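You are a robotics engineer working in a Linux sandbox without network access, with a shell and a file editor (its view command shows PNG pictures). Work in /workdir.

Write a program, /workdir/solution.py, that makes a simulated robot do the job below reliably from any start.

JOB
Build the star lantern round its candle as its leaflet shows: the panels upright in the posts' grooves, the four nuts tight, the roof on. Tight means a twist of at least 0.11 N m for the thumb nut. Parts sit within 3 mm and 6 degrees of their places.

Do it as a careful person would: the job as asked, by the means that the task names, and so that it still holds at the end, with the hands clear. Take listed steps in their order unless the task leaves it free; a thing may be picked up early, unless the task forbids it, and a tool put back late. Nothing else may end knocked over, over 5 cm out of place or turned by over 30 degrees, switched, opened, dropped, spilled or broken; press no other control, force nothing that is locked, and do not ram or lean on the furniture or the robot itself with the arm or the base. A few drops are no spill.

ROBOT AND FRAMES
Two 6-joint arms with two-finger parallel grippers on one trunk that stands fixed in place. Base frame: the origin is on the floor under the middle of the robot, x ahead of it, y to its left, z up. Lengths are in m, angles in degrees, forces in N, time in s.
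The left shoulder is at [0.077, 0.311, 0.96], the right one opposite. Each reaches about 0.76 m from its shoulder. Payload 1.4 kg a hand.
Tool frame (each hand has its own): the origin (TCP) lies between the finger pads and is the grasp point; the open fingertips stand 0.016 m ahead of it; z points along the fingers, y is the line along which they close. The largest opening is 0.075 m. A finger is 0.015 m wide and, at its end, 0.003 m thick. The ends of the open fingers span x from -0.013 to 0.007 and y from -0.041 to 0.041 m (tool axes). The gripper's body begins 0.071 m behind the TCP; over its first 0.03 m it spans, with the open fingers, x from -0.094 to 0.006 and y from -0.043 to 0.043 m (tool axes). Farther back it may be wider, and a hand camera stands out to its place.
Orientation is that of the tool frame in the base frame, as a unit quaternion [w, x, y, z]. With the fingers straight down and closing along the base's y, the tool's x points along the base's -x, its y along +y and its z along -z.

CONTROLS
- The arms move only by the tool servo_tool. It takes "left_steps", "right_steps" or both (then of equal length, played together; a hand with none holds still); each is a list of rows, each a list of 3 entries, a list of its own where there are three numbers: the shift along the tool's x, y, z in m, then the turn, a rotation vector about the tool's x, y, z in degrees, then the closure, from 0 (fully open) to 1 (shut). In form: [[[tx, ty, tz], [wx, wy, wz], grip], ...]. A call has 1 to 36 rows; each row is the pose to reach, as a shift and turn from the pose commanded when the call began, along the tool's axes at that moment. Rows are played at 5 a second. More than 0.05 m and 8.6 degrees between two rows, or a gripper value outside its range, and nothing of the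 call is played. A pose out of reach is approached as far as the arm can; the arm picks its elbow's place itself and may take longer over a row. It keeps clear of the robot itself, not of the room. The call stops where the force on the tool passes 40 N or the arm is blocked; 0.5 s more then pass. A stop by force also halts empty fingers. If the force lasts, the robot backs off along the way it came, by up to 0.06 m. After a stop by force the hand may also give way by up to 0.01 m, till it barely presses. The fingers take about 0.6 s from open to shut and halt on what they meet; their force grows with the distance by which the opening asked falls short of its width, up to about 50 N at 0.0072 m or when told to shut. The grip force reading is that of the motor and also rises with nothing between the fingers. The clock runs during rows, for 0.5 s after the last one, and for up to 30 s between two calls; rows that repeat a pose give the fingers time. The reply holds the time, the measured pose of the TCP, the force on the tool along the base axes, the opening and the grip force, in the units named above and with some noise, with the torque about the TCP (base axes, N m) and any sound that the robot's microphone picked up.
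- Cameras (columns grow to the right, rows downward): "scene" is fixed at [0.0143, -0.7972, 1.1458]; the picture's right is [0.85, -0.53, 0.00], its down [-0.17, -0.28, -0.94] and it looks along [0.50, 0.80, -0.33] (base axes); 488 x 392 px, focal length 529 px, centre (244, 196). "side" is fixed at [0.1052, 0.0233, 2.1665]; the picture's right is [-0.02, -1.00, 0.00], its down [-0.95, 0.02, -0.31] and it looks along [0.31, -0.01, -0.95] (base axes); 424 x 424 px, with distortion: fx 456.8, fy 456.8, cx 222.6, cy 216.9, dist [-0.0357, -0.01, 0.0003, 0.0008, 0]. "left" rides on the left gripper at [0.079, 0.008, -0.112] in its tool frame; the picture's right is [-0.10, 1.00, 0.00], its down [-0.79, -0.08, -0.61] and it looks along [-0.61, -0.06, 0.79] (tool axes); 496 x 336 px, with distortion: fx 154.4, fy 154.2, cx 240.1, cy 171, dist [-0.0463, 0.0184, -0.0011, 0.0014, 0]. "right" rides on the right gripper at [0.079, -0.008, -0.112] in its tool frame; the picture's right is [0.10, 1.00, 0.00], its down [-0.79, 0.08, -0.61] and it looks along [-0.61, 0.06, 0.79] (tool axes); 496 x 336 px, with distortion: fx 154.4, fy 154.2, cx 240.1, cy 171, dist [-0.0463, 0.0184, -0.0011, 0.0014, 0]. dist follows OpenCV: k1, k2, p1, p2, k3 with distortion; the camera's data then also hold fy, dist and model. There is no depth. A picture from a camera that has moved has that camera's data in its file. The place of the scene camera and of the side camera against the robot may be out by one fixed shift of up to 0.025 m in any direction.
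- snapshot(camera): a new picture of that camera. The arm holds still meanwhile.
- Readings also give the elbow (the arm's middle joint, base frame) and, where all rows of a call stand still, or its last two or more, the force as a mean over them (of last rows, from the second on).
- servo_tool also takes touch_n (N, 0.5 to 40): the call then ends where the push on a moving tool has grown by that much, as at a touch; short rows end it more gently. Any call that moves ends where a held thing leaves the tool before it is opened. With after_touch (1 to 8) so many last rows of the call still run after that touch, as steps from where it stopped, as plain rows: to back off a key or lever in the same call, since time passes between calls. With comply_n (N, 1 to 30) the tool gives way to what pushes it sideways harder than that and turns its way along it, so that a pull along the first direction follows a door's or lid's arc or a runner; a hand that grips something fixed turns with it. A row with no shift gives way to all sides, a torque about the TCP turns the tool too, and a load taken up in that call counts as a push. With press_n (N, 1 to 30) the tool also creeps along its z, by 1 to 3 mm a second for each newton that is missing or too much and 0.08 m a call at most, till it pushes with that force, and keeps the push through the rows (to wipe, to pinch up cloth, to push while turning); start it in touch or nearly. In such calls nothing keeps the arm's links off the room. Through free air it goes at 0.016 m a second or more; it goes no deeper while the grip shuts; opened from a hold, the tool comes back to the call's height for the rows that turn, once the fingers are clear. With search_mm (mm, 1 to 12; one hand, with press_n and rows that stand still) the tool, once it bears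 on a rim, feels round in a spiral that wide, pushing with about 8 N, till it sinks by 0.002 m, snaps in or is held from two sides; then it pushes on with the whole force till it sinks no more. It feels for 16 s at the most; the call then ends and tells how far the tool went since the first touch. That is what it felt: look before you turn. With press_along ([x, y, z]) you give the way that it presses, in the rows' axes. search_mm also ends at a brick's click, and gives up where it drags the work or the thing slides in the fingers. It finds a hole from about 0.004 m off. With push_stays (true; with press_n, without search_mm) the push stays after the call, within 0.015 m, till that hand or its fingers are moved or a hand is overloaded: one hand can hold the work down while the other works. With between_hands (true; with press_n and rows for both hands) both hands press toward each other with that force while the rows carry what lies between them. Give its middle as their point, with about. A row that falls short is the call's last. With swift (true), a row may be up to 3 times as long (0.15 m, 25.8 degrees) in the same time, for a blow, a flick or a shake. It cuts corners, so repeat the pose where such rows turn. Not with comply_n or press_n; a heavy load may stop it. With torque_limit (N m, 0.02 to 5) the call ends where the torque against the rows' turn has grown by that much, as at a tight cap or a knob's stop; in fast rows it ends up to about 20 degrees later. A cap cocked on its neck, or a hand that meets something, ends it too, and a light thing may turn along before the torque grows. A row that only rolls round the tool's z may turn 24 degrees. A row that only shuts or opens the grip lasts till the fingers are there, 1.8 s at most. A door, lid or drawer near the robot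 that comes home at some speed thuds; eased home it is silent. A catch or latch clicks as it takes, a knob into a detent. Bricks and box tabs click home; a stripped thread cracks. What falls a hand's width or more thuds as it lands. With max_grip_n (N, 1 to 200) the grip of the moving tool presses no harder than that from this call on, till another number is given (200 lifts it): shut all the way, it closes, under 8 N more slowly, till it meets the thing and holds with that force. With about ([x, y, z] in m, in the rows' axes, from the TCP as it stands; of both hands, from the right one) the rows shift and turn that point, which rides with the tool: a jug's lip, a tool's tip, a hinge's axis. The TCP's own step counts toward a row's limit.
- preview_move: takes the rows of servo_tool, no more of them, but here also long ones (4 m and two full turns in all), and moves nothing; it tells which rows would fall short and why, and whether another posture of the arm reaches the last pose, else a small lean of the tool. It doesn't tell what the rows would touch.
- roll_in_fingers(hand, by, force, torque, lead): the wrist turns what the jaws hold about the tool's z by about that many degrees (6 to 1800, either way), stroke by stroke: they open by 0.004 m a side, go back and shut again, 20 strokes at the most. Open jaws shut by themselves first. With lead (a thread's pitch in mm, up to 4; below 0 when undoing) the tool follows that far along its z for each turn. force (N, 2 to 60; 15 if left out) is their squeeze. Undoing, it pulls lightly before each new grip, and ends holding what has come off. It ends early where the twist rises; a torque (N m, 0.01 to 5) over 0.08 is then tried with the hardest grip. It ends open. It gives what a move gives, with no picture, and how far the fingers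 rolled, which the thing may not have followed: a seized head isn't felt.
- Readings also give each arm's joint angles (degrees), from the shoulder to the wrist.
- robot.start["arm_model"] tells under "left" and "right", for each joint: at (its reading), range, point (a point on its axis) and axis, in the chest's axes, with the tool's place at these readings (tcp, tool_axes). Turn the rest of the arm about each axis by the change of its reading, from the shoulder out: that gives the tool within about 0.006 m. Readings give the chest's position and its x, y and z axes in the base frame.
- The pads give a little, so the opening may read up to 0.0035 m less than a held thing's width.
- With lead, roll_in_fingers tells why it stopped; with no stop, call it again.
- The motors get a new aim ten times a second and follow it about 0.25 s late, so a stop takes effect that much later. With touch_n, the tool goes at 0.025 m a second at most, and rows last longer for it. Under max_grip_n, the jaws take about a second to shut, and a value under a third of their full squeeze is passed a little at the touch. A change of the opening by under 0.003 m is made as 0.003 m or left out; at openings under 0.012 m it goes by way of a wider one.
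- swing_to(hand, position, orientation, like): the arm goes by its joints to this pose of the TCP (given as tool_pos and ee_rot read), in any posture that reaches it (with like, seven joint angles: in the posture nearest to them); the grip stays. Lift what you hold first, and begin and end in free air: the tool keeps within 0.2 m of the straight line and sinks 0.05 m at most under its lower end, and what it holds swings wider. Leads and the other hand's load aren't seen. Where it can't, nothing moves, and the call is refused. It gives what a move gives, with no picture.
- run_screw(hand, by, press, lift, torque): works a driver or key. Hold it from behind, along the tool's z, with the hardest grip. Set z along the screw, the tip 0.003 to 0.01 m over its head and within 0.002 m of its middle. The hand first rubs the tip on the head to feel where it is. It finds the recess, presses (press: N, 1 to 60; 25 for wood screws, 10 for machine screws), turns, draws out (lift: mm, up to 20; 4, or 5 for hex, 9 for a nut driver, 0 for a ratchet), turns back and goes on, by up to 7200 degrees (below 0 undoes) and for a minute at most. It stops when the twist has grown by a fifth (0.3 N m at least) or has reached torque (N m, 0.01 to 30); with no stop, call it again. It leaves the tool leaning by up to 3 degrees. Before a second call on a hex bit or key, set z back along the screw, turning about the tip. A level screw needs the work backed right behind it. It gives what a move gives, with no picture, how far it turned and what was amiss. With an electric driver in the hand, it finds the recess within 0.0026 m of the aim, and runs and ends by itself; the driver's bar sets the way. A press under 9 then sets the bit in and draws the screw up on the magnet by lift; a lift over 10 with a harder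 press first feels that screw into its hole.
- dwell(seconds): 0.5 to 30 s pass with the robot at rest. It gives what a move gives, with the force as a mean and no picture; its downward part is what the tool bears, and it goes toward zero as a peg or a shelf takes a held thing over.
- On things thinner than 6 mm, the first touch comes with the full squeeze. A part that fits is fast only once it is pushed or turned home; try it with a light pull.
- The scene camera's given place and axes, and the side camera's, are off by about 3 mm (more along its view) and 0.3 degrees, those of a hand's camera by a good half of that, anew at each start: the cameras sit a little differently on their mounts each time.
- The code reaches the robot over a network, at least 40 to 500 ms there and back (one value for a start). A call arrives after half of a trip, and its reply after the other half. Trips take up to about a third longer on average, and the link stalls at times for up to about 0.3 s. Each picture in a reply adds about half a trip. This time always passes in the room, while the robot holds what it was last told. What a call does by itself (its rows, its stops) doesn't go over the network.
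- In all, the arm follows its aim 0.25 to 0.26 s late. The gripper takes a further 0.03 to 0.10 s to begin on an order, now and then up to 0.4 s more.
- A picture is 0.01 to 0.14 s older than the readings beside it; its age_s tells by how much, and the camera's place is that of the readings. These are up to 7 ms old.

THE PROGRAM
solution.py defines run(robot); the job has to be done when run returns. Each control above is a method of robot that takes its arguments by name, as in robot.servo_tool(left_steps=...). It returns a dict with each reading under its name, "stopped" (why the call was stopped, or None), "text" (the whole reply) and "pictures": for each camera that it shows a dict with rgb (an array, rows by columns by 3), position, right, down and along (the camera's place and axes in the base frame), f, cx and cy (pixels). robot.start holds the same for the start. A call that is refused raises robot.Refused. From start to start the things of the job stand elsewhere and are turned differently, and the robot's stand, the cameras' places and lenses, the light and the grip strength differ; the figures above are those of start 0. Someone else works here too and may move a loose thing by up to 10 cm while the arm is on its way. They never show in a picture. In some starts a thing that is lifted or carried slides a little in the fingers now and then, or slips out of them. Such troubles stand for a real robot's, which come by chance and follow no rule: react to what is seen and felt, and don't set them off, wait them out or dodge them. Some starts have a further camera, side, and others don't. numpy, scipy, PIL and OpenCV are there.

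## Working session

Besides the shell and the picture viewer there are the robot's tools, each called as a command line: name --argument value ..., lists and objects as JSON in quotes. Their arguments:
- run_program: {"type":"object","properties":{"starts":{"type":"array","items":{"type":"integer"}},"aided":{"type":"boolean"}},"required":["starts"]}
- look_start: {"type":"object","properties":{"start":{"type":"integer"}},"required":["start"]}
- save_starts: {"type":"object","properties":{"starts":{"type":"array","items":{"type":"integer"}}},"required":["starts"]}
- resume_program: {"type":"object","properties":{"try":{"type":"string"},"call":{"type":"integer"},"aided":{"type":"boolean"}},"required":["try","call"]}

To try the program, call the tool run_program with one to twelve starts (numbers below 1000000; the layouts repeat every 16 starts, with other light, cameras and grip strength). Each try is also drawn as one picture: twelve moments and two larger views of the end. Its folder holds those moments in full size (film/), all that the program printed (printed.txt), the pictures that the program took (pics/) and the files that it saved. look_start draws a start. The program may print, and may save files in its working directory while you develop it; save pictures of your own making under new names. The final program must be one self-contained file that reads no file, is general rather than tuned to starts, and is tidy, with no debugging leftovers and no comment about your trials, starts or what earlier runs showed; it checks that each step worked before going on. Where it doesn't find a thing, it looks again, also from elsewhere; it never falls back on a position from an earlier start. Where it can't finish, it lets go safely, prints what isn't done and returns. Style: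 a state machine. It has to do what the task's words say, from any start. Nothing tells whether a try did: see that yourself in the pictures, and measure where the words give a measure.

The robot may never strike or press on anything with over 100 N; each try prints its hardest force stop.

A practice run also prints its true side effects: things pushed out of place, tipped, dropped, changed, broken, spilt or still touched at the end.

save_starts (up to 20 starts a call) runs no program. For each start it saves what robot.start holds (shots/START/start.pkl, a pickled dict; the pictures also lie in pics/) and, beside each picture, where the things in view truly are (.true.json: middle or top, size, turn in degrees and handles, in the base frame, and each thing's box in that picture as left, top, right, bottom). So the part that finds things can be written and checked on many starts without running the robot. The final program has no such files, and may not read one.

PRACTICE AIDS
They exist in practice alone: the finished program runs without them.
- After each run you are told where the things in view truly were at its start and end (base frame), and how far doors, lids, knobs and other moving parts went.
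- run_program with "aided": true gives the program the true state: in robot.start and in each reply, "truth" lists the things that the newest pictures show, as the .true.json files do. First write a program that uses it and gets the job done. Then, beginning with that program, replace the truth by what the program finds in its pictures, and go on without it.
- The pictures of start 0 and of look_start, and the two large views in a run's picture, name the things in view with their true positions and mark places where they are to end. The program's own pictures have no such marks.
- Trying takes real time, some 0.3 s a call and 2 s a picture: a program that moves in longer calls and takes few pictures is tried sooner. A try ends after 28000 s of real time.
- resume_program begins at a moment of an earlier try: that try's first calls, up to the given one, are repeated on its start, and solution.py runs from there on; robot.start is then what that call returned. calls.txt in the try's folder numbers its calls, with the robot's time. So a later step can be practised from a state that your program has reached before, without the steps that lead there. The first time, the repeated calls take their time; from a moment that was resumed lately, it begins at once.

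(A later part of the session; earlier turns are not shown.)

```bash
cd /workdir; head -c 29000 src/j_job.py
```

```text
# ---------------------------------------------------------------- the job

STEPS = ("cup", "candle", "post", "panel", "frame", "nut", "roof")
SQUEEZE = {"base": 200, "cup": 15, "candle": 15, "post": 25, "panel": 25, "frame": 40, "nut": 15, "roof": 20}
PRESS_SPOTS = {"candle": [(11, 0, 40)], "panel": [(0, 0, 80)], "roof": [(0, 0, 44)],
               "frame": [(x, y, FRAME_HEIGHT) for x, y in circle(ROD, n=4)]}
NUT_TRAVEL = SEATING["nut"][0] - (FRAME_FLOOR + FRAME_HEIGHT) * MM
NUT_GRIP = tool_pose((0, 0, 18 * MM), 0, 0) @ pose((MM, 0, 0))
TABLE_WINDOW = np.array([(-0.212, -0.56), (0.18, 0.56)])
MOST_SETBACKS, MOST_PLANS = 8, 10

# How a part may creep or slide between the pads, and how it may be pushed about where it lies.
CREEP = np.r_[np.array([1, 0.05, 1]) * MM, np.array([0.1, 2, 0.05]) * DEG]
SLIDE = np.r_[np.array([5, 0.1, 5]) * MM, np.array([0.3, 8, 0.2]) * DEG]
PUSH = spread(5, 6, 0.1, 0.1)

# The right arm's first looks: a point on the mat in mm, the tool's tilt, side lean and roll, the camera's height.
FIRST_LOOKS = ((-130, -110, 0, 0, 0, 0.97), (-120, -330, -5, 0, 0, 0.96), (-20, -330, 15, 0, 80, 0.97),
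               (40, -260, 20, 0, 0, 0.96), (-20, -200, 15, 0, -80, 0.96), (40, -40, 20, 0, 0, 0.96),
               (-60, -20, 10, 15, 50, 0.95), (-100, -200, 10, -15, -40, 0.95))
SEARCH_SPOTS = np.array([(x, y) for y in (440, -440, 260, -260, 90, -90) for x in (90, -110)]) * MM


def landmarks(shape, T):
    return apply(T, shape.tips[::max(len(shape.tips) // 8, 1)])


class Job:
    """The state machine. Each state is a method that returns the name of the next one."""

    def __init__(self, robot):
        self.world = World(robot.start)
        self.rig = Rig(robot, self.world)
        self.thing = self.move = self.site = None
        self.setbacks, self.pressed = collections.Counter(), set()
        self.in_the_way, self.quitting = [], False

    def step(self, state):
        """Runs one state. A setback leads to recover, and too many of them to the end."""
        try:
            return getattr(self, state)()
        except (Trouble, self.rig.robot.Refused) as trouble:
            print(f"setback in {state}: {trouble}")
        if self.quitting:
            return {"finish": None, "let_go": "finish"}.get(state, "let_go")
        self.setbacks[self.thing] += 1
        self.quitting = self.setbacks[self.thing] > MOST_SETBACKS
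        return "survey" if state == "survey" and not self.quitting else "recover"

    # ---- moving about and looking

    def park(self, arm, busy=()):
        """Takes an arm up and back; and aside, as far as it takes to keep clear of the posed shapes in busy."""
        for aside in (-5, 20, 40, 60, 80):
            q = PARKED + np.array([arm.side * aside, -0.3 * max(aside, 0), 0, 0, 0, 0]) * DEG
            if (all(gap_between(*body, *part, 0.05) >= 0.05 for body in busy for part in arm.bodies(q))
                    and self.rig.travel(arm, q)):
                return
        raise Trouble(f"the {arm.name} arm finds no way back")

    def reach(self, arm, T, later=()):
        """Takes an arm to a pose. The other one gives way, also for the poses that come later."""
        other, qs = self.world.other(arm), [self.rig.posture(arm, each) for each in (T, *later)]
        busy = [body for q in qs for body in arm.bodies(q)]
        near = any(gap_between(*body, *part, 0.04) < 0.04 for body in busy for part in other.bodies())
        if near or not self.rig.travel(arm, qs[0]):
            self.park(other, busy + arm.bodies(np.r_[qs[0][0], PARKED[1:]]))
            if not self.rig.travel(arm, qs[0]):
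                raise Trouble("there is no free way")

    def gaze(self, arm, points, before=(), busy=(), distance=0.16):
        """Turns an arm's camera to the points, and tells whether it could."""
        qs = itertools.islice(viewpoints(self.world, arm, points, before, busy, distance), 5)
        return any(self.rig.travel(arm, q) for q in qs)

    def views_of(self, points, count, distance):
        """Pictures of the points from so many sides, taken by the nearer empty hand."""
        middle, views = np.mean(points, axis=0), []
        arm = min(self.world.arms, key=lambda arm: norm(arm.shoulder[:3, 3] - middle) + bool(arm.width))
        other = self.world.other(arm)
        if min(shape.distance(apply(inv(T), points)).min() for shape, T in other.bodies()) < 0.13:
            self.park(other)
        for _ in range(count):
            if self.gaze(arm, points, [view.eye for view in views], distance=distance):
                views += self.rig.look(arm)
            else:
                self.park(other)
        return views

    def confirm(self, thing, views):
        """Makes sure that a part is where it was, or near there."""
        edges, tones = self.world.follow(thing, views, PUSH)
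        if edges + tones < 0.6:
            self.world.lose(thing)
            raise Trouble(f"the {thing.kind} is not where it was")

    def watch(self, *eyes):
        """Looks, and follows the held part if it has slid in the fingers."""
        views = self.rig.look(*eyes)
        self.world.follow(self.thing, views, SLIDE)
        return views

    def seek(self, thing):
        """Looks for a missing part round where it was last seen, then all over the table."""
        world, spots, views, before = self.world, list(SEARCH_SPOTS), [], thing.last_seen
        if before is not None:
            place = apply(before, thing.shape.centre)[:2]
            spots = [np.clip(place, *TABLE_WINDOW)] + sorted(spots, key=lambda spot: norm(spot - place))
        thing.searches += 1
        world.veils = [block_shape((-215, -560, -9), (180, 560, thing.shape.high[2] / MM), 200)]
        try:
            for spot in spots:
                points = apply(world.mat.T, np.c_[spot + np.array(circle(0.05, n=6)), np.full(6, 0.02)])
                views = views[-6:] + self.views_of(points, 2 if views else 3, 0.19)
                window = np.clip([spot - 0.15, spot + 0.15], *TABLE_WINDOW)
                Finder(world, views).find([thing], *window, max(1.0 - 0.1 * thing.searches, 0.7))
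                if thing.known:
                    break
            else:
                raise Trouble(f"a {thing.kind} is nowhere to be seen")
        finally:
            world.veils = []
        if thing is world.base and before is not None:
            quarters = np.round(wrap(yaw_of(before) - yaw_of(thing.local)) / (np.pi / 2))
            thing.local = thing.local @ pose(R=rot_z(quarters * np.pi / 2))

    def sight_in_seat(self, views, lowest, highest):
        """Looks for the part between two heights over its seat, and tells whether it is there."""
        world, thing, goal = self.world, self.thing, self.move.goal
        poses = [shifted(goal.T, UP * high) for high in np.arange(lowest, highest, 1.5 * MM)]
        merits = [merit(views, thing.shape, T, world.screens(thing)) for T in poses]
        best = max(range(len(poses)), key=lambda k: merits[k][0] * (1 if k else 1.1))
        if merits[best][1] < 0.12 or sum(merits[best][1:]) < 0.65:
            return False
        world.put(thing, poses[best], spread(0.7, 2, 1, 1.5))
        world.hand_over(thing, goal.carrier)
        thing.seat = goal.seat
        world.observe(views, 3)
        return True

    # ---- states: finding and choosing

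    def orient(self):
        """Finds the mat in the first pictures, or else from where the hands park."""
        world, rig, pictures = self.world, self.rig, self.rig.robot.start["pictures"]
        views = [world.view(pictures[arm.name], arm) for arm in world.arms]
        views += [View(picture) for name, picture in pictures.items() if name not in HANDS]
        for swing in (0, 15, -15, None):
            T = find_mat(views)
            if T is not None:
                world.put(world.mat, T, MAT_DOUBT)
                return "survey"
            for arm in world.arms * (swing is not None):
                rig.play(arm, rig.glide(arm, arm.q, PARKED + np.array([swing, 0, 0, -25, 0, 0]) * DEG))
                views.append(rig.snap(arm))
        print("not done: everything, since the mat is nowhere to be seen")
        return None

    def survey(self):
        """Looks over the mat with both hands, learns the arms' errors, and finds the parts."""
        world, rig = self.world, self.rig
        views = [rig.snap(arm) for arm in world.arms]
        self.park(world.arms[0])
        for arm in world.arms[::-1]:
            for x, y, tilt, side, roll, height in FIRST_LOOKS:
                point = apply(world.mat.T, np.array([x, -arm.side * y, 0]) * MM)
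                heading = np.arctan2(*(point - arm.shoulder[:3, 3])[1::-1])
                for more in range(0, 40, 5):
                    R = (rot_z(heading) @ rot_y(np.pi - (tilt + more) * DEG)
                         @ rot_x(-arm.side * side * DEG) @ rot_z(-arm.side * roll * DEG))
                    ray, mount = R @ [-0.3, 0, 0.95], R @ arm.mount[:3, 3]
                    q = arm.solve(pose(point - (point[2] - mount[2] - height) / ray[2] * ray - mount, R))
                    if not np.isnan(q[0]) and Space(world, arm).gap(q, 0.03) > 0.029 and rig.travel(arm, q):
                        views.append(rig.snap(arm))
                        break
            self.park(arm)
        world.fit_mounts(views)
        world.calibrate([views], 40)
        world.calibrate([[view] for view in views], 4)
        large = ("panel", "frame", "roof", "base")
        for kinds in (large, ("post", "candle", "cup", "nut") + large):
            for kind in kinds:
                missing = [thing for thing in world.things if thing.kind == kind and not thing.known]
                if missing:
                    Finder(world, views[2:]).find(missing, *TABLE_WINDOW, 0.9)
            world.calibrate([views], 6)
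            world.calibrate([[view] for view in views], 4)
        return "choose"

    def choose(self):
        """Picks the next part: first what it takes to get the base within reach, then by the leaflet."""
        world, self.move = self.world, None
        undone = [thing for thing in world.things[1:] if thing is not world.base and not thing.done]
        if self.quitting or not undone:
            return "finish"
        for self.thing in [world.base] + undone:
            if self.thing.local is None and (self.thing is world.base or not self.thing.searches):
                return "search"
        self.site, self.in_the_way = None, []
        if not any(post.done for post in world.parts("post")) and world.base.plans < 3:
            self.site, self.in_the_way = work_spot(world)
        if self.site:
            self.thing = (self.in_the_way + [world.base])[0]
        else:
            kind = min((thing.kind for thing in undone), key=STEPS.index)
            self.thing = min((thing for thing in undone if thing.kind == kind), key=lambda thing: (
                not thing.known, thing.known and norm(thing.middle - world.arms[0].shoulder[:3, 3]) + self.setbacks[thing] // 2))
        return "inspect" if self.thing.known else "search"

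    def search(self):
        self.seek(self.thing)
        return "choose"

    def inspect(self):
        """Looks at the part from two sides, and settles how it lies."""
        world, thing = self.world, self.thing
        views = self.views_of(landmarks(thing.shape, thing.T), 2, 0.14)
        if thing.kind in ("post", "cup", "nut"):
            world.lose(thing)
            middle = apply(thing.last_seen, thing.shape.centre)[:2]
            Finder(world, views).find([thing], middle - 0.02, middle + 0.02, 0.7)
            if not thing.known:
                raise Trouble(f"the {thing.kind} is not where it was")
        else:
            self.confirm(thing, views)
        return "plan"

    def plan(self):
        """Plans the way to a seat or, failing that, to a place from where there may be one."""
        world, thing = self.world, self.thing
        thing.plans += 1
        if thing.plans > MOST_PLANS:
            self.quitting = True
            return "finish"
        if thing is world.base:
            choices = [[Goal(world.mat, self.site.local @ pose(R=rot_z(k * np.pi / 2))) for k in range(4)]]
        else:
            turns = [rest for rest, _ in RESTS[thing.kind][thing.kind == "panel":]]
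            if thing.kind in LEANS and tilt_of(thing.T) > 45 * DEG:
                turns.insert(1, rot_x(LEANS[thing.kind] * DEG))
            choices = itertools.chain([] if thing in self.in_the_way else [seats(world, thing.kind)],
                                      (rests(world, thing, R, (self.site or world.base).local) for R in turns))
        for goals in choices:
            self.move = plan_move(world, thing, goals) if goals else None
            if self.move:
                return "take"
        raise Trouble(f"no way to move the {thing.kind}")

    # ---- states: moving a part

    def take(self):
        world, rig, move = self.world, self.rig, self.move
        arm, thing = move.arm, move.thing
        T = thing.T @ move.taken
        rig.fingers(arm, move.opening)
        self.reach(arm, shifted(T, -T[:3, 2] * BACK), [T])
        self.confirm(thing, rig.look(arm))
        if norm(thing.middle - apply(move.source.T, thing.shape.centre)) > 5 * MM:
            return "choose"
        move.begun = True
        if move.opening - move.width < 8 * MM:
            self.steer(arm, lambda: thing.T @ move.taken @ pose((0, 0, -0.018)), 0.6 * MM)
        self.steer(arm, lambda: thing.T @ move.taken, 1.5 * MM)
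        rig.grip(arm, SQUEEZE[thing.kind])
        if abs(arm.width - move.width) > min(4 * MM, 0.6 * move.width):
            raise Trouble(f"the {thing.kind} is not in the fingers")
        world.hand_over(thing, arm)
        pinch = apply(thing.local, apply(move.held, move.pinch))
        turn = rot_log(move.held[:3, :3].T @ thing.local[:3, :3].T) * [1, 0, move.width < 0.05]
        thing.local = pose(pinch * [1, 0, 1], rot_exp(turn)) @ shifted(thing.local, -pinch)
        world.forget(thing.states, np.zeros(6))
        world.loosen(thing, np.r_[np.array([1, 0.3, 1]) * MM, np.array([0.3, 3, 0.2 if move.width < 0.05 else 2]) * DEG], pinch)
        lifted = shifted(arm.tool(), UP * move.lift)
        rig.line(arm, shifted(lifted, 4 * MM * UP), step=4 * MM)
        for _ in range(3):
            rig.line(arm, lifted, UPRIGHT)
            rig.weigh(arm, 0.8)
            if arm.tool()[2, 3] > lifted[2, 3] - 3 * MM:
                self.watch(arm)
                return "carry"
        rig.line(arm, shifted(lifted, -UP * move.lift))
        world.lose(thing)
        raise Trouble(f"the {thing.kind} does not come up")

    def steer(self, arm, target, tolerance):
        """Brings the empty hand, by sight, to a pose that follows what it sees."""
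        for _ in range(3):
            self.rig.line(arm, target(), GENTLE)
            self.rig.look(arm)
            if (np.abs((inv(target()) @ arm.tool())[:3, 3]) < [1.5 * MM, tolerance, 1.5 * MM]).all():
                return

    def holding(self, high):
        """The tool's pose that has the part by so much over its goal."""
        return shifted(self.move.goal.T, UP * high) @ inv(self.thing.local)

    def height(self):
        return (self.thing.T - self.move.goal.T)[2, 3]

    def slid_too_far(self):
        """Whether the part has slid so far in the fingers that they would be in its way into the seat."""
        move = self.move
        slide = offset(inv(move.held), self.thing.local)
        if move.goal.seat is None or (norm(slide[:3]) < 4 * MM and norm(slide[3:]) < 6 * DEG):
            return False
        move.held = inv(self.thing.local)
        return np.isinf(move.rate_placing(Space(self.world, move.arm, [self.thing], alone=True)))

    def carry(self):
        move = self.move
        if self.slid_too_far():
            move.turn_back()
        self.reach(move.arm, self.holding(move.rise), [self.holding(move.stop)])
        return "align" if move.entry else "put"

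    def put(self):
        """Sets the part down on the mat."""
        self.watch(self.move.arm)
        self.rig.line(self.move.arm, self.holding(-1 * MM), GENTLE, 3 * MM)
        return "release"

    def observers(self):
        """Brings the free hand's camera to the mouth of the seat. Returns the arms that see it."""
        move, other = self.move, self.world.other(self.move.arm)
        foot = move.thing.shape.tips[move.thing.shape.tips[:, 2] < 2 * MM]
        points = apply(shifted(move.goal.T, UP * (move.entry + 4 * MM)), foot[::max(len(foot) // 6, 1)])
        busy = [body for high in (move.entry + 4 * MM, move.stop, move.rise)
                for body in move.arm.bodies(self.rig.posture(move.arm, self.holding(high)))]
        own = (self.holding(move.entry) @ move.arm.eye())[:3, 3]
        return [move.arm] + [other] * self.gaze(other, points, [own], busy, 0.14)

    def align(self):
        """Steers the part to just over the mouth of its seat, by sight."""
        world, rig, move = self.world, self.rig, self.move
        arm, thing, high = move.arm, move.thing, move.entry + 4 * MM
        move.eyes = self.observers()
        world.loosen(thing, CREEP, move.pinch)
        views = self.watch(*move.eyes)
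        if move.goal.seat is not None and not any(panel.done for panel in world.parts("panel")):
            self.confirm(world.base, views)
        if self.slid_too_far():
            move.turn_back()
            return "carry"
        if move.rise > move.entry + 30 * MM:
            rig.line(arm, self.holding(move.entry + 20 * MM), step=7 * MM)
            self.watch(*move.eyes)
        shake, tolerance = FULL, (0.6 if thing.kind in ("panel", "nut", "frame") else 0.9) * MM
        for attempt in range(6):
            T = self.holding(high)
            if shake is UPRIGHT:
                q = np.where(UPRIGHT > 0, rig.posture(arm, T), rig.commanded(arm))
                T = arm.tool(q + arm.errors[PLAY] * LASTING)
            rig.line(arm, T, shake)
            rig.weigh(arm, 1 / (attempt + 2))
            self.watch(*move.eyes)
            miss = offset(shifted(move.goal.T, UP * high), thing.T)
            ahead, aside = (rot_z(-arm.q[0]) @ miss[:3])[:2]
            shake = UPRIGHT if abs(aside) < 0.8 * tolerance and norm(miss[3:]) < 0.8 * DEG else FULL
            if shake is UPRIGHT and np.hypot(ahead, aside) < tolerance * (1 + attempt / 4):
                break
        if norm(miss[:2]) > 2.5 * MM:
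            raise Trouble(f"the {thing.kind} does not come to rest over its seat")
        return "thread" if thing.kind == "nut" else "insert"

    def sink(self, low, radii, slack):
        """Lets the part down to a height over its seat: straight, or in circles of the radii in mm."""
        rig, arm = self.rig, self.move.arm
        for attempt, radius in enumerate(radii):
            high, seated = self.height(), self.holding(0)
            if radius is None:
                rig.line(arm, shifted(seated, UP * low), GENTLE, 4 * MM, fade=low < 0)
            elif radius == 0:
                rig.line(arm, shifted(rig.aimed(arm), UP * (low - high)), UPRIGHT)
            else:
                if high - (rig.aimed(arm) - seated)[2, 3] > 2 * MM:
                    rig.line(arm, shifted(seated, UP * (high + 3 * MM)))
                rig.stir(arm, shifted(seated, UP * max(low, high - 9 * MM)), radius * MM)
            if attempt in (1, len(radii) - 1) and self.height() > max(low, 0) + slack:
                self.watch(*self.move.eyes)
            if self.height() < max(low, 0) + slack:
                return
        raise Trouble(f"the {self.thing.kind} does not go in")

    def insert(self):
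        """Slides the part into its seat, and makes sure by the depth that it went in."""
        world, move, kind = self.world, self.move, self.thing.kind
        if move.entry > 10 * MM:
            self.sink(move.entry - 6 * MM, (0, 0.8, 1.2, 1.6, 2.2) if kind == "panel" else (1.0, 1.5, 2.2), 3.3 * MM)
            last = max(move.stop, 7 * MM)
            for low in np.linspace(move.entry - 6 * MM, last, int(max(move.entry - last - 7 * MM, 0) / 0.035 + 1.99))[1:]:
                self.sink(low, (None, 1.2), 7 * MM)
        if not move.stop:
            self.sink(-2.5 * MM, (1.2, 1.6, 2.2, 1.6) if kind in ("post", "cup", "roof") else (None, 1.2, 2.0), 1.5 * MM)
        world.loosen(world.base, spread(1, 1, 0, 0))
        world.loosen(self.thing, CREEP, move.pinch)
        self.watch(*move.eyes)
        return "release"

    def open_hand(self):
        move = self.move
        if self.thing.held:
            self.world.hand_over(self.thing, move.goal.carrier)
        if move.arm.width:
            move.arm.droop, move.arm.width = np.zeros(6), 0.0
            self.rig.play(move.arm, [move.arm.q])
        self.rig.fingers(move.arm, move.parting)
        self.rig.steady(move.arm)

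    def release(self):
        """Lets go and draws back. A panel that was held by its edges slides down the last part of its grooves."""
        world, rig, move = self.world, self.rig, self.move
        arm, thing = move.arm, move.thing
        self.open_hand()
        thing.seat = move.goal.seat
        world.loosen(thing, spread(1, 2, 1, 2))
        rig.line(arm, shifted(rig.aimed(arm), move.retreat), step=7 * MM)
        if move.stop:
            world.lose(thing)
        views = rig.look(*world.arms)
        if move.stop and not self.sight_in_seat(views, 0, move.stop + 8 * MM):
            raise Trouble(f"the {thing.kind} is not in its seat")
        return "choose" if thing.seat is None else "check"

    def check(self):
        """Judges by the last look whether the part has come home."""
        thing, goal = self.thing, self.move.goal
        if thing.kind == "nut" and not thing.done:
            return "screw"
        miss = offset(goal.T, thing.T)
        if thing.kind == "nut" or (norm(miss[:2]) < 3 * MM and miss[2] < 2.2 * MM and tilt_of(thing.T) < 5 * DEG):
            thing.done = True
            return "choose"
        if thing.kind in PRESS_SPOTS and self.move not in self.pressed:
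            return "press"
        thing.seat = None
        self.world.hand_over(thing, self.world.mat)
        self.move = None
        raise Trouble(f"the {thing.kind} has not come home")

    def press(self):
        """Pushes a part that stands too high down with the tips of the shut fingers."""
        world, rig, thing = self.world, self.rig, self.thing
        self.pressed.add(self.move)
        depth = max(self.height(), 0)
        point = max(apply(thing.T, np.array(PRESS_SPOTS[thing.kind]) * MM), key=lambda point: point[2])
        found = plan_press(world, thing, point, depth)
        if found:
            arm, T = found
            rig.fingers(arm, 0)
            self.reach(arm, shifted(T, 0.025 * UP), [T])
            self.steer(arm, lambda: shifted(T, 5 * MM * UP), 1.5 * MM)
            rig.line(arm, shifted(T, -UP * (depth + 6 * MM)), GENTLE, 3 * MM)
            rig.line(arm, shifted(T, 0.04 * UP), step=7 * MM)
            world.lose(thing)
            if not self.sight_in_seat(rig.look(*world.arms), 0, depth + 5 * MM):
                raise Trouble(f"the {thing.kind} is not in its seat")
        return "check"

    # ---- states: the nuts

    def round_nut(self, high, held):
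        """The tool's poses round the rod, by the hand's roll from its middle; a growing roll does the nut up."""
        T = shifted(self.move.goal.T, UP * high)
        heading = np.arctan2(*(T[:3, 3] - self.move.arm.shoulder[:3, 3])[1::-1])
        middle = yaw_of(tool_pose(T[:3, 3], heading, 0) @ inv(T @ held))
        return lambda roll: T @ pose(R=rot_z(middle - roll)) @ held

    def roll_on(self, path):
        return yaw_of(path(0) @ inv(self.rig.aimed(self.move.arm)))

    def free_rolls(self, path):
        """The ranges of roll over which the hand can follow a path round the rod, widest first."""
        arm, space = self.move.arm, Space(self.world, self.move.arm, [self.thing], alone=True)

        def free(roll):
            q = arm.solve(path(roll))
            return strain(q) < TURNING_STRAIN and space.gaps(arm.bodies(q, self.move.parting), 3 * MM).min() > MM

        runs = [list(run) for fine, run in itertools.groupby(np.arange(-132, 133, 6) * DEG, free) if fine]
        runs = [(run[0], run[-1]) for run in sorted(runs, key=len, reverse=True) if run[-1] - run[0] > 40 * DEG]
        if not runs:
            raise Trouble("there is no room to turn the nut")
        return runs

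    def thread(self):
        """Sets the nut on the rod's tip and gives it its first turn."""
        world, rig, move = self.world, self.rig, self.move
        arm, nut = move.arm, move.thing
        rig.stir(arm, self.holding(-2.5 * MM), 1.0 * MM)
        self.watch(*move.eyes)
        self.park(world.other(arm))
        path = self.round_nut(-3 * MM, inv(nut.local))
        now = self.roll_on(path)
        last = max([last for first, last in self.free_rolls(path) if first < now + 15 * DEG], default=now)
        if last - now < 40 * DEG:
            raise Trouble("there is no room to start the nut")
        rig.turn(arm, path, now, last, 12 * DEG)
        self.open_hand()
        nut.seat = move.goal.seat
        move.held, move.parting = NUT_GRIP, move.opened(5 * MM)
        rig.fingers(arm, move.parting)
        move.strokes = 0
        return "screw"

    def come_round_nut(self):
        """Takes the open hand back to the start of a stroke, and looks. Returns the stroke's path and its ends."""
        world, rig, move = self.world, self.rig, self.move
        arm, nut = move.arm, move.thing

        def path():
            return self.round_nut(1 * MM - NUT_TRAVEL, move.held)

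        (first, last), now = self.free_rolls(path())[0], self.roll_on(path())
        if norm((path()(now) - arm.tool())[:3, 3]) < 0.015 and first - 15 * DEG < now < last + 15 * DEG:
            rig.turn(arm, path(), now, first, 22 * DEG)
        else:
            rig.fingers(arm, move.parting)
            self.reach(arm, shifted(path()(first), 0.03 * UP), [path()(roll) for roll in np.linspace(first, last, 5)])
            rig.look(arm)
            rig.line(arm, path()(first), GENTLE)
        world.loosen(world.base, spread(1.5, 1.5, 0, 0))
        nut.local = shifted(move.goal.local, UP * self.height())
        world.forget(nut.states, spread(0.3, 0, 1, 0.5))
        views = rig.look(arm)
        world.follow(world.base, views, PUSH)
        if sum(merit(views, nut.shape, nut.T, world.screens(nut))[1:]) < 0.45:
            raise Trouble("the nut is not on its rod")
        if norm((path()(first) - arm.tool())[:2, 3]) > 2 * MM:
            rig.line(arm, path()(first), GENTLE)
        return path(), first, last

    def screw(self):
        """One stroke with a light grip, which slips before the lantern would turn along."""
        rig, move = self.rig, self.move
        path, first, last = self.come_round_nut()
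        if self.height() < 0.8 * MM - NUT_TRAVEL and move.strokes_down > 1:
            return "tighten"
        move.strokes_down += self.height() < 0.8 * MM - NUT_TRAVEL
        move.strokes += 1
        if move.strokes > 45:
            raise Trouble("the nut does not run down")
        rig.grip(move.arm, 9)
        with contextlib.suppress(Stopped):
            rig.turn(move.arm, path, first, last, 14 * DEG, torque_limit=0.08)
        self.open_hand()
        return "screw"

    def tighten(self):
        self.thing.done = True
        return "release"

    # ---- states: setbacks and the end

    def recover(self):
        """Gets clear after a setback, and finds out how things stand."""
        world, rig, move, thing = self.world, self.rig, self.move, self.thing
        world.loosen(world.mat, spread(2, 0.4, 0, 0))
        if move and thing.known and thing.seat is None and not thing.held:
            thing.shunned.append((thing.T @ move.taken)[:3, :3])
        if move is None or not move.begun:
            return "choose"
        arm = move.arm
        if world.base.known and thing is not world.base:
            world.loosen(world.base, spread(2, 2, 0, 0))
        if thing.held and arm.holds:
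            if not world.base.known:
                self.seek(world.base)
            elif norm((thing.T - move.goal.T)[:2, 3]) < 0.015 and self.height() < move.rise:
                rig.line(arm, shifted(arm.tool(), UP * (move.rise - self.height())), GENTLE, fade=False)
            world.loosen(thing, 2 * CREEP, move.pinch)
            self.watch(arm)
            if self.quitting or self.setbacks[thing] % 3 == 0:
                move.turn_back()
            return "carry"
        at_seat = move.goal.seat is not None and world.base.known and norm((move.goal.T @ move.held - arm.tool())[:2, 3]) < 0.03
        world.lose(thing)
        self.move = None
        arm.droop, arm.width = np.zeros(6), 0.0
        rig.play(arm, [arm.q])
        rig.fingers(arm, move.parting if at_seat else move.opening)
        back = shift
```

```bash
cd /workdir; tail -c +29001 src/j_job.py; cat exp/dev.py exp/tap.py exp/pk.py; cat tools/ed.py
```

```text
ed(arm.tool(), move.retreat if at_seat else -BACK * arm.tool()[:3, 2])
        if not np.isnan(arm.solve(back)[0]):
            rig.line(arm, back, step=7 * MM)
        if at_seat:
            self.move = move
            views = self.views_of(landmarks(thing.shape, move.goal.T), 2, 0.14)
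            if self.sight_in_seat(views, -NUT_TRAVEL * (thing.kind == "nut"), move.entry + 2 * MM):
                return "check"
        return "choose"

    def let_go(self):
        """Lets a part that cannot be put back down on whatever lies under it."""
        for arm in self.world.arms:
            for thing in [thing for thing in self.world.parts() if thing.carrier is arm]:
                drop = apply(thing.T, thing.shape.tips)[:, 2].min() - self.world.mat.T[2, 3]
                with contextlib.suppress(Trouble):
                    self.rig.line(arm, shifted(arm.tool(), -UP * drop), touch_n=5)
                self.world.hand_over(thing, self.world.mat)
            if arm.width:
                self.rig.fingers(arm, min(arm.width + 0.012, 0.075))
                self.rig.line(arm, shifted(arm.tool(), 0.04 * UP))
        return "finish"

    def finish(self):
        """Tells what is not done, and takes the hands away."""
        undone = collections.Counter(thing.kind for thing in self.world.things[2:] if not thing.done)
        print("not done: " + ", ".join(f"{undone[kind]} {kind}" for kind in STEPS if undone[kind]) if undone
              else "the lantern is built")
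        self.quitting = True
        for arm in self.world.arms:
            with contextlib.suppress(Trouble):
                self.park(arm)
        return None


def run(robot):
    job, state = Job(robot), "orient"
    while state:
        state = job.step(state)


import os as _os, traceback as _tb
_sc=np.array([1e3]*3+[57.3]*3)
_KIND={'lantern base':'base','candle cup':'cup','battery candle':'candle','grooved post':'post','star panel':'panel','top frame':'frame','lantern roof':'roof','thumb nut':'nut'}
_J=[None];_merit=merit
_START=int(_os.getcwd().split('start')[-1].split('_')[0].split('/')[0]) if 'start' in _os.getcwd() else -1
def _f(a,d=1): return '['+' '.join(f'{x:.{d}f}' for x in np.ravel(a))+']'
def _wrap(cls,name,after):
    f=getattr(cls,name)
    def g(self,*a,**k):
        r=f(self,*a,**k);after(self,r,*a,**k);return r
    setattr(cls,name,g)
_poses=open('poses.pkl','wb')
def _true(robot,t):
    L=[x for x in robot.last.get('truth') or [] if _KIND.get(x['name'])==t.kind]
    if not L: return ''
    x=min(L,key=lambda x:norm(x['centre']-t.middle))
    return f' T:{t.kind}{_f(np.array(x["centre"])*1e3,0)} yaw{x["yaw"]} tilt{x["tilt"]} z{x["foot_top_z"]}' if norm(x['centre']-t.middle)<.04 else f' T:{t.kind}?'
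def _looked(rig,views,*arms):
    j=_J[0];t=j.thing;w=j.world;o=f'   look#{rig.robot.n} {"".join(a.name[0] for a in arms)}'
    if t is not None and t.known:
        m=j.move
        if m and m.thing is t and m.goal.carrier.known:
            if t.carrier is m.arm: o+=' goal'+_f(offset(m.goal.T,t.T)*_sc)+' in'+_f(offset(inv(m.held),t.local)*_sc)+f' gap{m.arm.opening*1e3:.1f}'
            elif j.state=='take': o+=' grasp'+_f(offset(np.eye(4),inv(t.T@m.taken)@m.arm.tool())*_sc)
            else: o+=' goal'+_f(offset(m.goal.T,t.T)*_sc)
        o+=' m'+_f(_merit(views,t.shape,t.T,w.screens(t))[1:],2)+_true(rig.robot,t)
        if j.state in('screw','tighten','thread') and w.base.known: o+=f' base{_f(w.base.T[:2,3]*1e3)} {np.degrees(yaw_of(w.base.T)):.1f}'
    print(o)
    for k,v in enumerate(views):
        _pickle.dump((rig.robot.n-len(views)+k+1,v.arm.name,v.T,[(x.kind,x.T) for x in w.things if x.known],[(a.frames(),a.opening) for a in w.arms],j.state,w.things.index(t) if t else None,[x.known for x in w.things]),_poses);_poses.flush()
_wrap(Rig,'look',_looked)
def drive(robot,job,state,until=lambda j,s:False):
    _J[0]=job;t0=_time.time();last=None
    while state and not until(job,state):
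        job.state=state
        if state in('choose','take','carry','insert','release','tighten','thread','recover') or (state=='screw' and last!=state):
            job.calls=robot.n;save((job,state),f's{robot.n:04d}.pkl')
        t=job.thing;o=f'#{robot.n} t={robot.last["t"]:.0f} r={_time.time()-t0:.0f} cpu={_time.process_time():.0f} {state} {t.kind if t else ""}';last=state
        if state=='take':
            m=job.move;P=t.T@m.taken;Q=m.goal.T@m.held
            o+=f' {m.arm.name} seat={m.goal.seat} at{_f(t.middle*1e3,0)} tilt{np.degrees(tilt_of(t.T)):.0f} yaw{np.degrees(yaw_of(t.local)):.0f} tool {np.degrees(np.arccos(min(-P[2,2],1))):.0f}/{np.degrees(np.arccos(min(-Q[2,2],1))):.0f} slant{np.degrees(norm(offset(m.taken,m.held)[3:])):.0f} open{m.opening*1e3:.0f} stop{m.stop*1e3:.0f}'
        print(o)
        try: state=job.step(state)
        except Exception: print('CRASH',_tb.format_exc()[-1200:]);break
    job.calls=robot.n;save((job,state),f's{robot.n:04d}.pkl');print('end',robot.n,state)
def begin(robot):
    robot=Tap(robot)
    if robot.start['t']<0.01: return robot,Job(robot),'orient'
    run,call=open('/workdir/resume.txt').read().split()
    job,state=restore(f'/workdir/runs/{run}/s{int(call):04d}.pkl',robot);robot.n=int(call);open('first.txt','w').write(call)
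    return robot,job,state
def _moved(rig,r,arm,T,*a,**k):
    j=_J[0]
    if j.state in('insert','thread') and j.move.thing.carrier is arm: print(f'   move#{rig.robot.n} {_f([x*1e3 if np.ndim(x)==0 else x[0] for x in a[:1]])} {_f(offset(j.move.goal.T,j.move.thing.T)[:3]*1e3)} aim{_f(offset(rig.aimed(arm),arm.tool())[:3]*1e3)} F{_f(rig.robot.last[arm.name+"_contact_force"],0)}')
_wrap(Rig,'line',_moved);_wrap(Rig,'stir',_moved)


import pickle as _pickle, builtins as _b, time as _time
class Tap:
    def __init__(s,robot):
        s._r=robot; s.start=robot.start; s.Refused=robot.Refused; s._f=open('log.pkl','wb'); s.n=0
        _pickle.dump(dict(robot.start),s._f); s.last=dict(robot.start); s.truth=robot.start.get('truth')
    def __getattr__(s,name):
        def f(**k):
            r=getattr(s._r,name)(**k); s.n+=1; s.last.update(r)
            _pickle.dump((name,k,dict(r)),s._f); s._f.flush(); return r
        return f
_out=open('out.txt','w')
def print(*a): _b.print(*a,file=_out,flush=True)
np.set_printoptions(precision=3,suppress=True,linewidth=170)


import pickle as _pickle, io as _io
class _P(_pickle.Pickler):
    def persistent_id(s,o):
        g=globals()
        if isinstance(o,type) and g.get(o.__name__) is o and not o.__module__.startswith(('scipy','numpy')): return ('c',o.__name__)
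        if isinstance(o,Shape):
            for k,v in SHAPES.items():
                if v is o: return ('s',k)
            for k,v in g.items():
                if v is o: return ('c',k)
        if type(o).__name__=='Tap': return ('r',0)
    def reducer_override(s,o):
        if type(o).__name__=='View':
            return (type(o).__new__,(type(o),),{k:v for k,v in o.__dict__.items() if k not in('image','chances','screens')}) if 0 else (_view,({k:v for k,v in o.__dict__.items() if k not in('image','chances','screens')},))
        return NotImplemented
class _view:
    def __new__(c,d):
        v=View.__new__(View);v.__dict__.update(d);v.image=v.rgb.astype(np.float32);v.chances=tone_chances(v.rgb);v.screens=[];return v
class _U(_pickle.Unpickler):
    robot=None
    def persistent_load(s,p): return {'c':lambda:globals()[p[1]],'s':lambda:SHAPES[p[1]],'r':lambda:s.robot}[p[0]]()
def save(o,f): _P(open(f,'wb'),4).dump(o)
def restore(f,robot=None):
    u=_U(open(f,'rb'));u.robot=robot;return u.load()
def sub(f,*pairs):
    import glob
    f=glob.glob(f"/workdir/src/{f}_*.py")[0] if len(f)==1 else f
    s=open(f).read()
    for a,b in pairs:
        assert s.count(a)==1,(f,a,s.count(a))
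        s=s.replace(a,b)
    open(f,"w").write(s)
def cut(f,a,b,new):
    import glob
    f=glob.glob(f"/workdir/src/{f}_*.py")[0] if len(f)==1 else f
    s=open(f).read();i=s.index(a);j=s.index(b,i) if b else len(s)
    open(f,"w").write(s[:i]+new+s[j:])
```

```bash
cd /workdir; cat tools/fake.py tools/lib.py tools/fdev.py; cat /tmp/an/q2.py /tmp/an/r2.py; ls runs | tail -30
```

```text
# fake.py faultrate layouts... : kinematic dry run of the state machine, perception stubbed
exec(open('/workdir/tools/p1.py').read().split("def do(")[0])
import traceback,builtins,resource
V=int(os.environ.get('V',0));O=[]
def print(*a): O.append('{'+' '.join(map(str,a))+'}')
class Refused(Exception): pass
class Fake:
    Refused=Refused
    def __init__(s,st,rate,seed):
        s.start=st;s.r=dict(st);s.aim={h:read_pose(st,h) for h in HANDS};s.t=0;s.rate=rate;s.rng=np.random.default_rng(seed);s.empty=False;s.n=0;s.lies={}
    def reply(s,stop=None):
        r=dict(s.r);r['stopped']=stop
        for h in HANDS:
            x,y,z,w=Rotation.from_matrix(s.aim[h][:3,:3]).as_quat();r[h+'_tool_pos']=s.aim[h][:3,3];r[h+'_ee_rot']=[w,x,y,z]
        return r
    def swing_to(s,hand,position,orientation,like):
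        assert len(like)==7;json.dumps([position,orientation,like]);w,x,y,z=orientation;s.aim[hand]=pose(position,Rotation.from_quat([x,y,z,w]).as_matrix());return s.reply()
    def roll_in_fingers(s,hand,**k): s.r[hand+'_finger_gap']=.025;r=s.reply();r['text']='';return r
    def dwell(s,**k): return s.reply()
    def snapshot(s,camera): s.t+=.7;s.n+=1;return {'pictures':{camera:None}}
    def servo_tool(s,swift=False,**k):
        h=[h for h in HANDS if h+'_steps' in k][0];rows=k[h+'_steps'];json.dumps(k);assert 0<len(rows)<=36;s.t+=.2*len(rows)+.7;s.n+=1
        P=[np.eye(4)]+[pose(r[0],rot_exp(np.array(r[1])*DEG)) for r in rows];m=3 if swift else 1
        for a,b in zip(P,P[1:]):
            d=offset(a,b);assert norm(d[:3])<.05*m and norm(d[3:])<8.6*DEG*m,('row too long',d)
        arm=s.job.world.arms[HANDS.index(h)];q=joint_angles(arm.shoulder,s.aim[h]@np.array(P))
        if not((q>LIMITS[:,0]-2*DEG)&(q<LIMITS[:,1]+2*DEG)).all(): O.append('{LIMIT}')
        s.aim[h]=s.aim[h]@P[-1];g=rows[-1][2];assert 0<=g<=1;mv=s.job.move;key=h+'_finger_gap'
        if g<1: s.r[key]=.075*(1-g)
        elif 'max_grip_n' in k: s.r[key]=mv.width-.0005
        elif not arm.width: s.r[key]=0
        if s.rng.random()<s.rate and s.state not in('survey','finish'):
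            t=s.job.thing
            if arm.width and t.held and t.kind!='base' and s.rng.random()<.7:
                s.r[key]=0;O.append('SLIP');w=s.job.world;rest=RESTS[t.kind][s.rng.integers(t.kind=='panel',len(RESTS[t.kind]))][0]
                for _ in range(999):
                    T=w.dropped(t.kind,rot_z(s.rng.uniform(0,6.3))@rest,np.clip(apply(inv(w.mat.T),t.middle)[:2]+s.rng.normal(0,.07,2),(-.16,-.36),(.08,.36)))
                    if T[2,3]<.05 and Space(w,arm,alone=True).gaps([(t.shape,w.mat.T@shifted(T,UP*.006))],.005).min()>.004 and w.ground(apply(T,t.shape.tips)).max()<=0: break
                s.lies[t]=T;O.append(f'tilt{np.degrees(tilt_of(T)):.0f}')
                return s.reply('slip')
            O.append('STOP');return s.reply('stop')
        return s.reply()
class FV:
    def __init__(s,arm): s.eye=(arm.tool()@arm.eye())[:3,3];s.arm=arm
World.view=lambda w,p,arm:FV(arm)
def observe(w,views,widest=40):
    if R.state=='screw' and R.job.thing.known and not R.job.thing.held:
        t=R.job.thing;t.local[2,3]=max(t.local[2,3]-.002,.107)
World.observe=observe;World.follow=lambda *a:(.5,.8)
def merit(views,shape,T,screens): return (0,0,0) if R.job.thing in R.lies else (100-T[2,3]*10,.5,.8)
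def find(f,things,low,high,needed):
    t=things[0];T=R.lies.pop(t,t.last_seen)
    if T is not None: f.world.put(t,f.mat@T,FLAT)
Finder.find=find
rate=float(sys.argv[1])
for s in map(int,sys.argv[2:]):
    t0=time.time();O.clear();st=pickle.load(open(f'/workdir/shots/{s%16}/start.pkl','rb'));R=Fake(st,rate,s);job=R.job=Job(R);w=job.world=job.rig.world=world_of(s%16)
    for a in w.arms: a.aim=R.aim[a.name]=link_frames(a.shoulder,a.q)[-1];a.mount=inv(read_pose(st,a.name))@camera_pose(st['pictures'][a.name])
    n=[t for t in w.things if not t.known]
    for t in n:
        for x,y in itertools.product((-100,-60,-140,0),(-200,-150,-250,200,-300,-100,0)):
            T=w.mat.T@pose((x*MM,y*MM,0))
            if all(gap_between(t.shape,T,o.shape,o.T,.03)>=.03 for o in w.parts()): w.put(t,T,FLAT);break
    state='choose'
    try:
        while state:
            R.state=state;m=job.move
            if state=='take':
                P=m.thing.T@m.taken;Q=m.goal.T@m.held;sl=np.degrees(norm(offset(m.taken,m.held)[3:]))
                O.append(f'{m.thing.kind[:4]}{"~" if m.goal.seat is None else m.goal.seat}{m.arm.name[0].upper()}({np.degrees(np.arccos(min(-P[2,2],1))):.0f}/{np.degrees(np.arccos(min(-Q[2,2],1))):.0f})'+(f's{sl:.0f}' if sl>1 else '')+(f'E{m.stop*1e3:.0f}' if m.stop else ''))
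            if V: O.append(state)
            old=state;n0=sum(job.setbacks.values());b=_io.BytesIO();r=job.rig.robot;job.rig.robot=None;_P(b,4).dump((job,state));job.rig.robot=r
            state=job.step(state)
            if sum(job.setbacks.values())>n0 and ('no ' in O[-1] or 'reach' in O[-1]):
                open(f'/tmp/fk{s}_{n0}.pkl','wb').write(b.getvalue());O.append(f'[{n0}]')
                if os.environ.get('Q'): break
            if old=='thread' and state=='screw': a,b=job.free_rolls(job.round_nut(MM-NUT_TRAVEL,job.move.held))[0];O.append(f'<{np.degrees(b-a):.0f}>')
            if old=='release' and m.thing is w.base: O.append(f'@{w.base.T[0,3]*1e3:.0f},{w.base.T[1,3]*1e3:.0f},{np.degrees(wrap(yaw_of(w.base.T),np.pi/2)):.0f}')
    except Exception: O.append(traceback.format_exc()[-1100:])
    builtins.print(s,*O,f'| t={R.t:.0f} n={R.n} cpu={time.time()-t0:.0f} mem={resource.getrusage(0).ru_maxrss>>10}',flush=True)
import glob,pickle,sys,time,json,os
for _f in sorted(glob.glob('/workdir/src/[a-y]_*.py')): exec(compile(open(_f).read(),_f,'exec'))
exec(open('/workdir/exp/pk.py').read())
sys.path.insert(0,'/workdir/tools')
from ld import sheet
np.set_printoptions(precision=3,suppress=True,linewidth=170)
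def load(run):
    d=glob.glob(f'/workdir/runs/{run}')[0];f=open(d+'/log.pkl','rb');st=pickle.load(f);log=[]
    while True:
        try: log.append(pickle.load(f))
        except Exception: break
    return st,log
def shots(log): return [(k['camera'],r['pictures'][k['camera']]) for n,k,r in log if n=='snapshot']
KIND={'lantern base':'base','candle cup':'cup','battery candle':'candle','grooved post':'post','star panel':'panel','top frame':'frame','lantern roof':'roof','thumb nut':'nut'}
def truth_poses(tr):
    out=[]
    for t in tr:
        k=KIND[t['name']];R=rot_z(t['yaw']*DEG);c=np.array(t['centre'])
        out.append((k,pose(c-[0,0,t['size'][2]/2],R),t['tilt']))
    return out
def truth_mat(tr):
    fr=[t for t in tr if t['name']=='top frame'][0];y=(fr['yaw']+90)*DEG
    return pose(np.r_[fr['centre'][:2],MAT_Z]-rot_z(y)@[.07,-.29,0],rot_z(y))
def draw(w,v,sc=2,things=None):
    im=cv2.resize(v.rgb,None,fx=sc,fy=sc,interpolation=cv2.INTER_CUBIC)
    for t in things or [t for t in w.things if t.known]:
        o=Outline(v,t.shape,t.T,v.screens+w.screens(t),1.5)
        if len(o):
            for uv,d,s in zip(o.uv,o.shift,o.strength):
                cv2.circle(im,tuple(np.round(((uv+.5)*sc-.5)*16).astype(int)),12,(0,255,255) if abs(d)<.7 and s>.1 else (255,0,255),-1,cv2.LINE_AA,4)
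    return im
class Rep:
    "replays logged replies in order"
    Refused=KeyError
    def __init__(s,st,log,n=0): s.n=n;s.start=st;s.log=log
    def __getattr__(s,name):
        def f(**k):
            while s.log[s.n][0]!=name:
                if name=='swing_to': return dict(s.log[s.n-1][2],**s.state())
                s.n+=1
            s.n+=1;return s.log[s.n-1][2]
        return f
    def state(s):
        d=dict(s.start)
        for e in s.log[:s.n]: d.update(e[2])
        return dict(d,stopped=None)
def vscore(w,v):
    w.place_view(v);O=[Outline(v,t.shape,t.T,v.screens+w.screens(t),1.5) for t in w.things if t.known]
    return sum(o.support()[o.rim].sum() for o in O)/max(sum(o.rim.sum() for o in O),1)
# fdev.py rN start : dry run of the dev build on the fake robot
import sys,os
rn,num=sys.argv[1],int(sys.argv[2]);os.makedirs(f'/tmp/x_start{num}',exist_ok=True);os.chdir(f'/tmp/x_start{num}')
exec(open('/workdir/tools/fake.py').read().split("rate=float(")[0])
for _g in('tap','dev',rn): exec(compile(open(f'/workdir/exp/{_g}.py').read(),_g,'exec'))
st=pickle.load(open(f'/workdir/shots/{num%16}/start.pkl','rb'));R=Fake(st,0,0)
def begin(robot):
    robot=Tap(robot);job=R.job=Job(robot);w=job.world=job.rig.world=world_of(num%16)
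    for a in w.arms: a.aim=R.aim[a.name]=link_frames(a.shoulder,a.q)[-1];a.mount=inv(read_pose(st,a.name))@camera_pose(st['pictures'][a.name])
    for t in [t for t in w.things if not t.known]: w.put(t,w.mat.T@pose((-.1,-.2,0)),FLAT)
    return robot,job,'choose'
Fake.state=property(lambda s:s.job.state);FV.T=np.eye(4)
run(R)
import sys;sys.argv=['x'];__name__='m'
exec(open('/workdir/tools/sh.py').read())
def feats(view,T,screens):
    out=[];light=np.log(view.image.sum(2)+20)
    u,z=np.meshgrid(np.linspace(-6,6,17),np.linspace(6,80,20))
    for k in range(4):
        F=T@pose(R=rot_z(k*np.pi/2))
        P=apply(F,np.stack([np.full(u.shape,9.9),u,z],-1)*MM)
        uv,good=view.project(P)
        good=good&in_sight(view.eye,(P+F[:3,0]*.5*MM).reshape(-1,3),view.screens+screens+[(SHAPES['post'],T,0)]).reshape(u.shape)
        rows=good.all(1)
        if rows.sum()>=4:
            uv=uv[rows];al=uv[-1,8]-uv[0,8];w=abs(np.cross(np.r_[unit(al),0],np.r_[np.mean(uv[:,-1]-uv[:,0],0),0])[2])
            L=pixels(light,uv);p=np.median(L-L[:,[0,1,-2,-1]].mean(1,keepdims=True),axis=0);a,b=p[:2].mean(),p[-2:].mean();mid=p[3:-3]
            ridge=max(mid.max()-max(a,b),min(a,b)-mid.min(),0)
            out.append(('side',k,w,norm(al),ridge,abs(a-b)))
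        P=apply(F,np.array([(7.4,y,85) for y in(-6,0,6)])*MM);uv,good=view.project(P)
        if good.all() and in_sight(view.eye,P+UP*.5*MM,view.screens+screens+[(SHAPES['post'],T,0)]).all():
            q=view.project(apply(F,np.array([[2.4,0,85]])*MM))[0][0];d=uv[2]-uv[0];w=min(norm(d)/12*5,abs(np.cross(np.r_[unit(d),0],np.r_[q-uv[1],0])[2]))
            L=pixels(light,uv);out.append(('top',k,w,0,max(min(L[0],L[2])-L[1],L[1]-max(L[0],L[2]),0),abs(L[0]-L[2])))
    return out
res=[]
for d in sorted(glob.glob('/workdir/runs/014_*')):
    run=d.split('/')[-1];S=list(stream(d+'/log.pkl'))
    for n,v,things,cur,state in looks(run):
        if cur is None or things[cur][0]!='post' or state not in('take','align','inspect','release'): continue
        T=things[cur][1];sh=SHAPES['post']
        tr=[t for t in S[n][2].get('truth') or [] if KIND[t['name']]=='post']
        t=min(tr,key=lambda t:norm(t['centre']-apply(T,sh.centre)),default=None)
        if t is None or norm(t['centre']-apply(T,sh.centre))>.025: continue
        k0=int(np.round(wrap(t['yaw']*DEG-yaw_of(T))/(np.pi/2)))%4
        res.append((run[-2:],n,state,feats(v,T@pose(R=rot_z(k0*np.pi/2)),others(things,cur))))
pickle.dump(res,open('/tmp/an/q2.pkl','wb'))
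for kind,bins in(('side',(0,4,6,8,11,15,99)),('top',(0,2,3,4,5,7,99))):
    for lo,hi in zip(bins,bins[1:]):
        for g in(1,0):
            x=[f[4] for r in res for f in r[3] if f[0]==kind and lo<=f[2]<hi and (f[1]<2)==g]
            if x: print(kind,lo,hi,'groove' if g else 'plain ',len(x),np.percentile(x,[2,10,25,50,75,90,98]).round(3))
exec(open('/workdir/tools/lib.py').read())
st,log=load('014_start'+sys.argv[1]);r=Rep(st,log);job=Job(r);w=job.world
_cal=World.calibrate;V=[]
def cal(self,batches,reach):
    _cal(self,batches,reach);now=self.stance();V[:]=sum(batches,[]);print(reach,len(batches),np.array([vscore(w,v) for v in V]).round(2),len(w.parts()));self.stand(now)
World.calibrate=cal
job.orient();job.survey()
tr=truth_poses(st['truth']);M=truth_mat(st['truth'])
for t in w.parts():
    k,T,_=min((x for x in tr if x[0]==t.kind),key=lambda x:norm((inv(M)@x[1]-t.local)[:3,3]),default=(None,np.eye(4),0))
    print(t.kind,((t.local-inv(M)@T)[:3,3]*1e3).round(0),end='; ')
print();print((offset(M,w.mat.T)*([1e3]*3+[57.3]*3)).round(1))
for a in w.arms: print((a.errors/ERROR_SPREAD).round(1))
sheet([(w.place_view(v),draw(w,v,.9))[1] for v in V[10:18]],4,'/workdir/o.png')
006_start23
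006_start24
006_start25
006_start26
006_start27
006_start34
007_start16
007_start19
007_start27
008_start19
008_start27
009_start19
010_start16
010_start25
011_start16
011_start25
012_start25
013_start25
014_start32
014_start34
014_start35
014_start37
014_start38
014_start39
014_start40
014_start41
014_start43
014_start44
014_start45
014_start47
```

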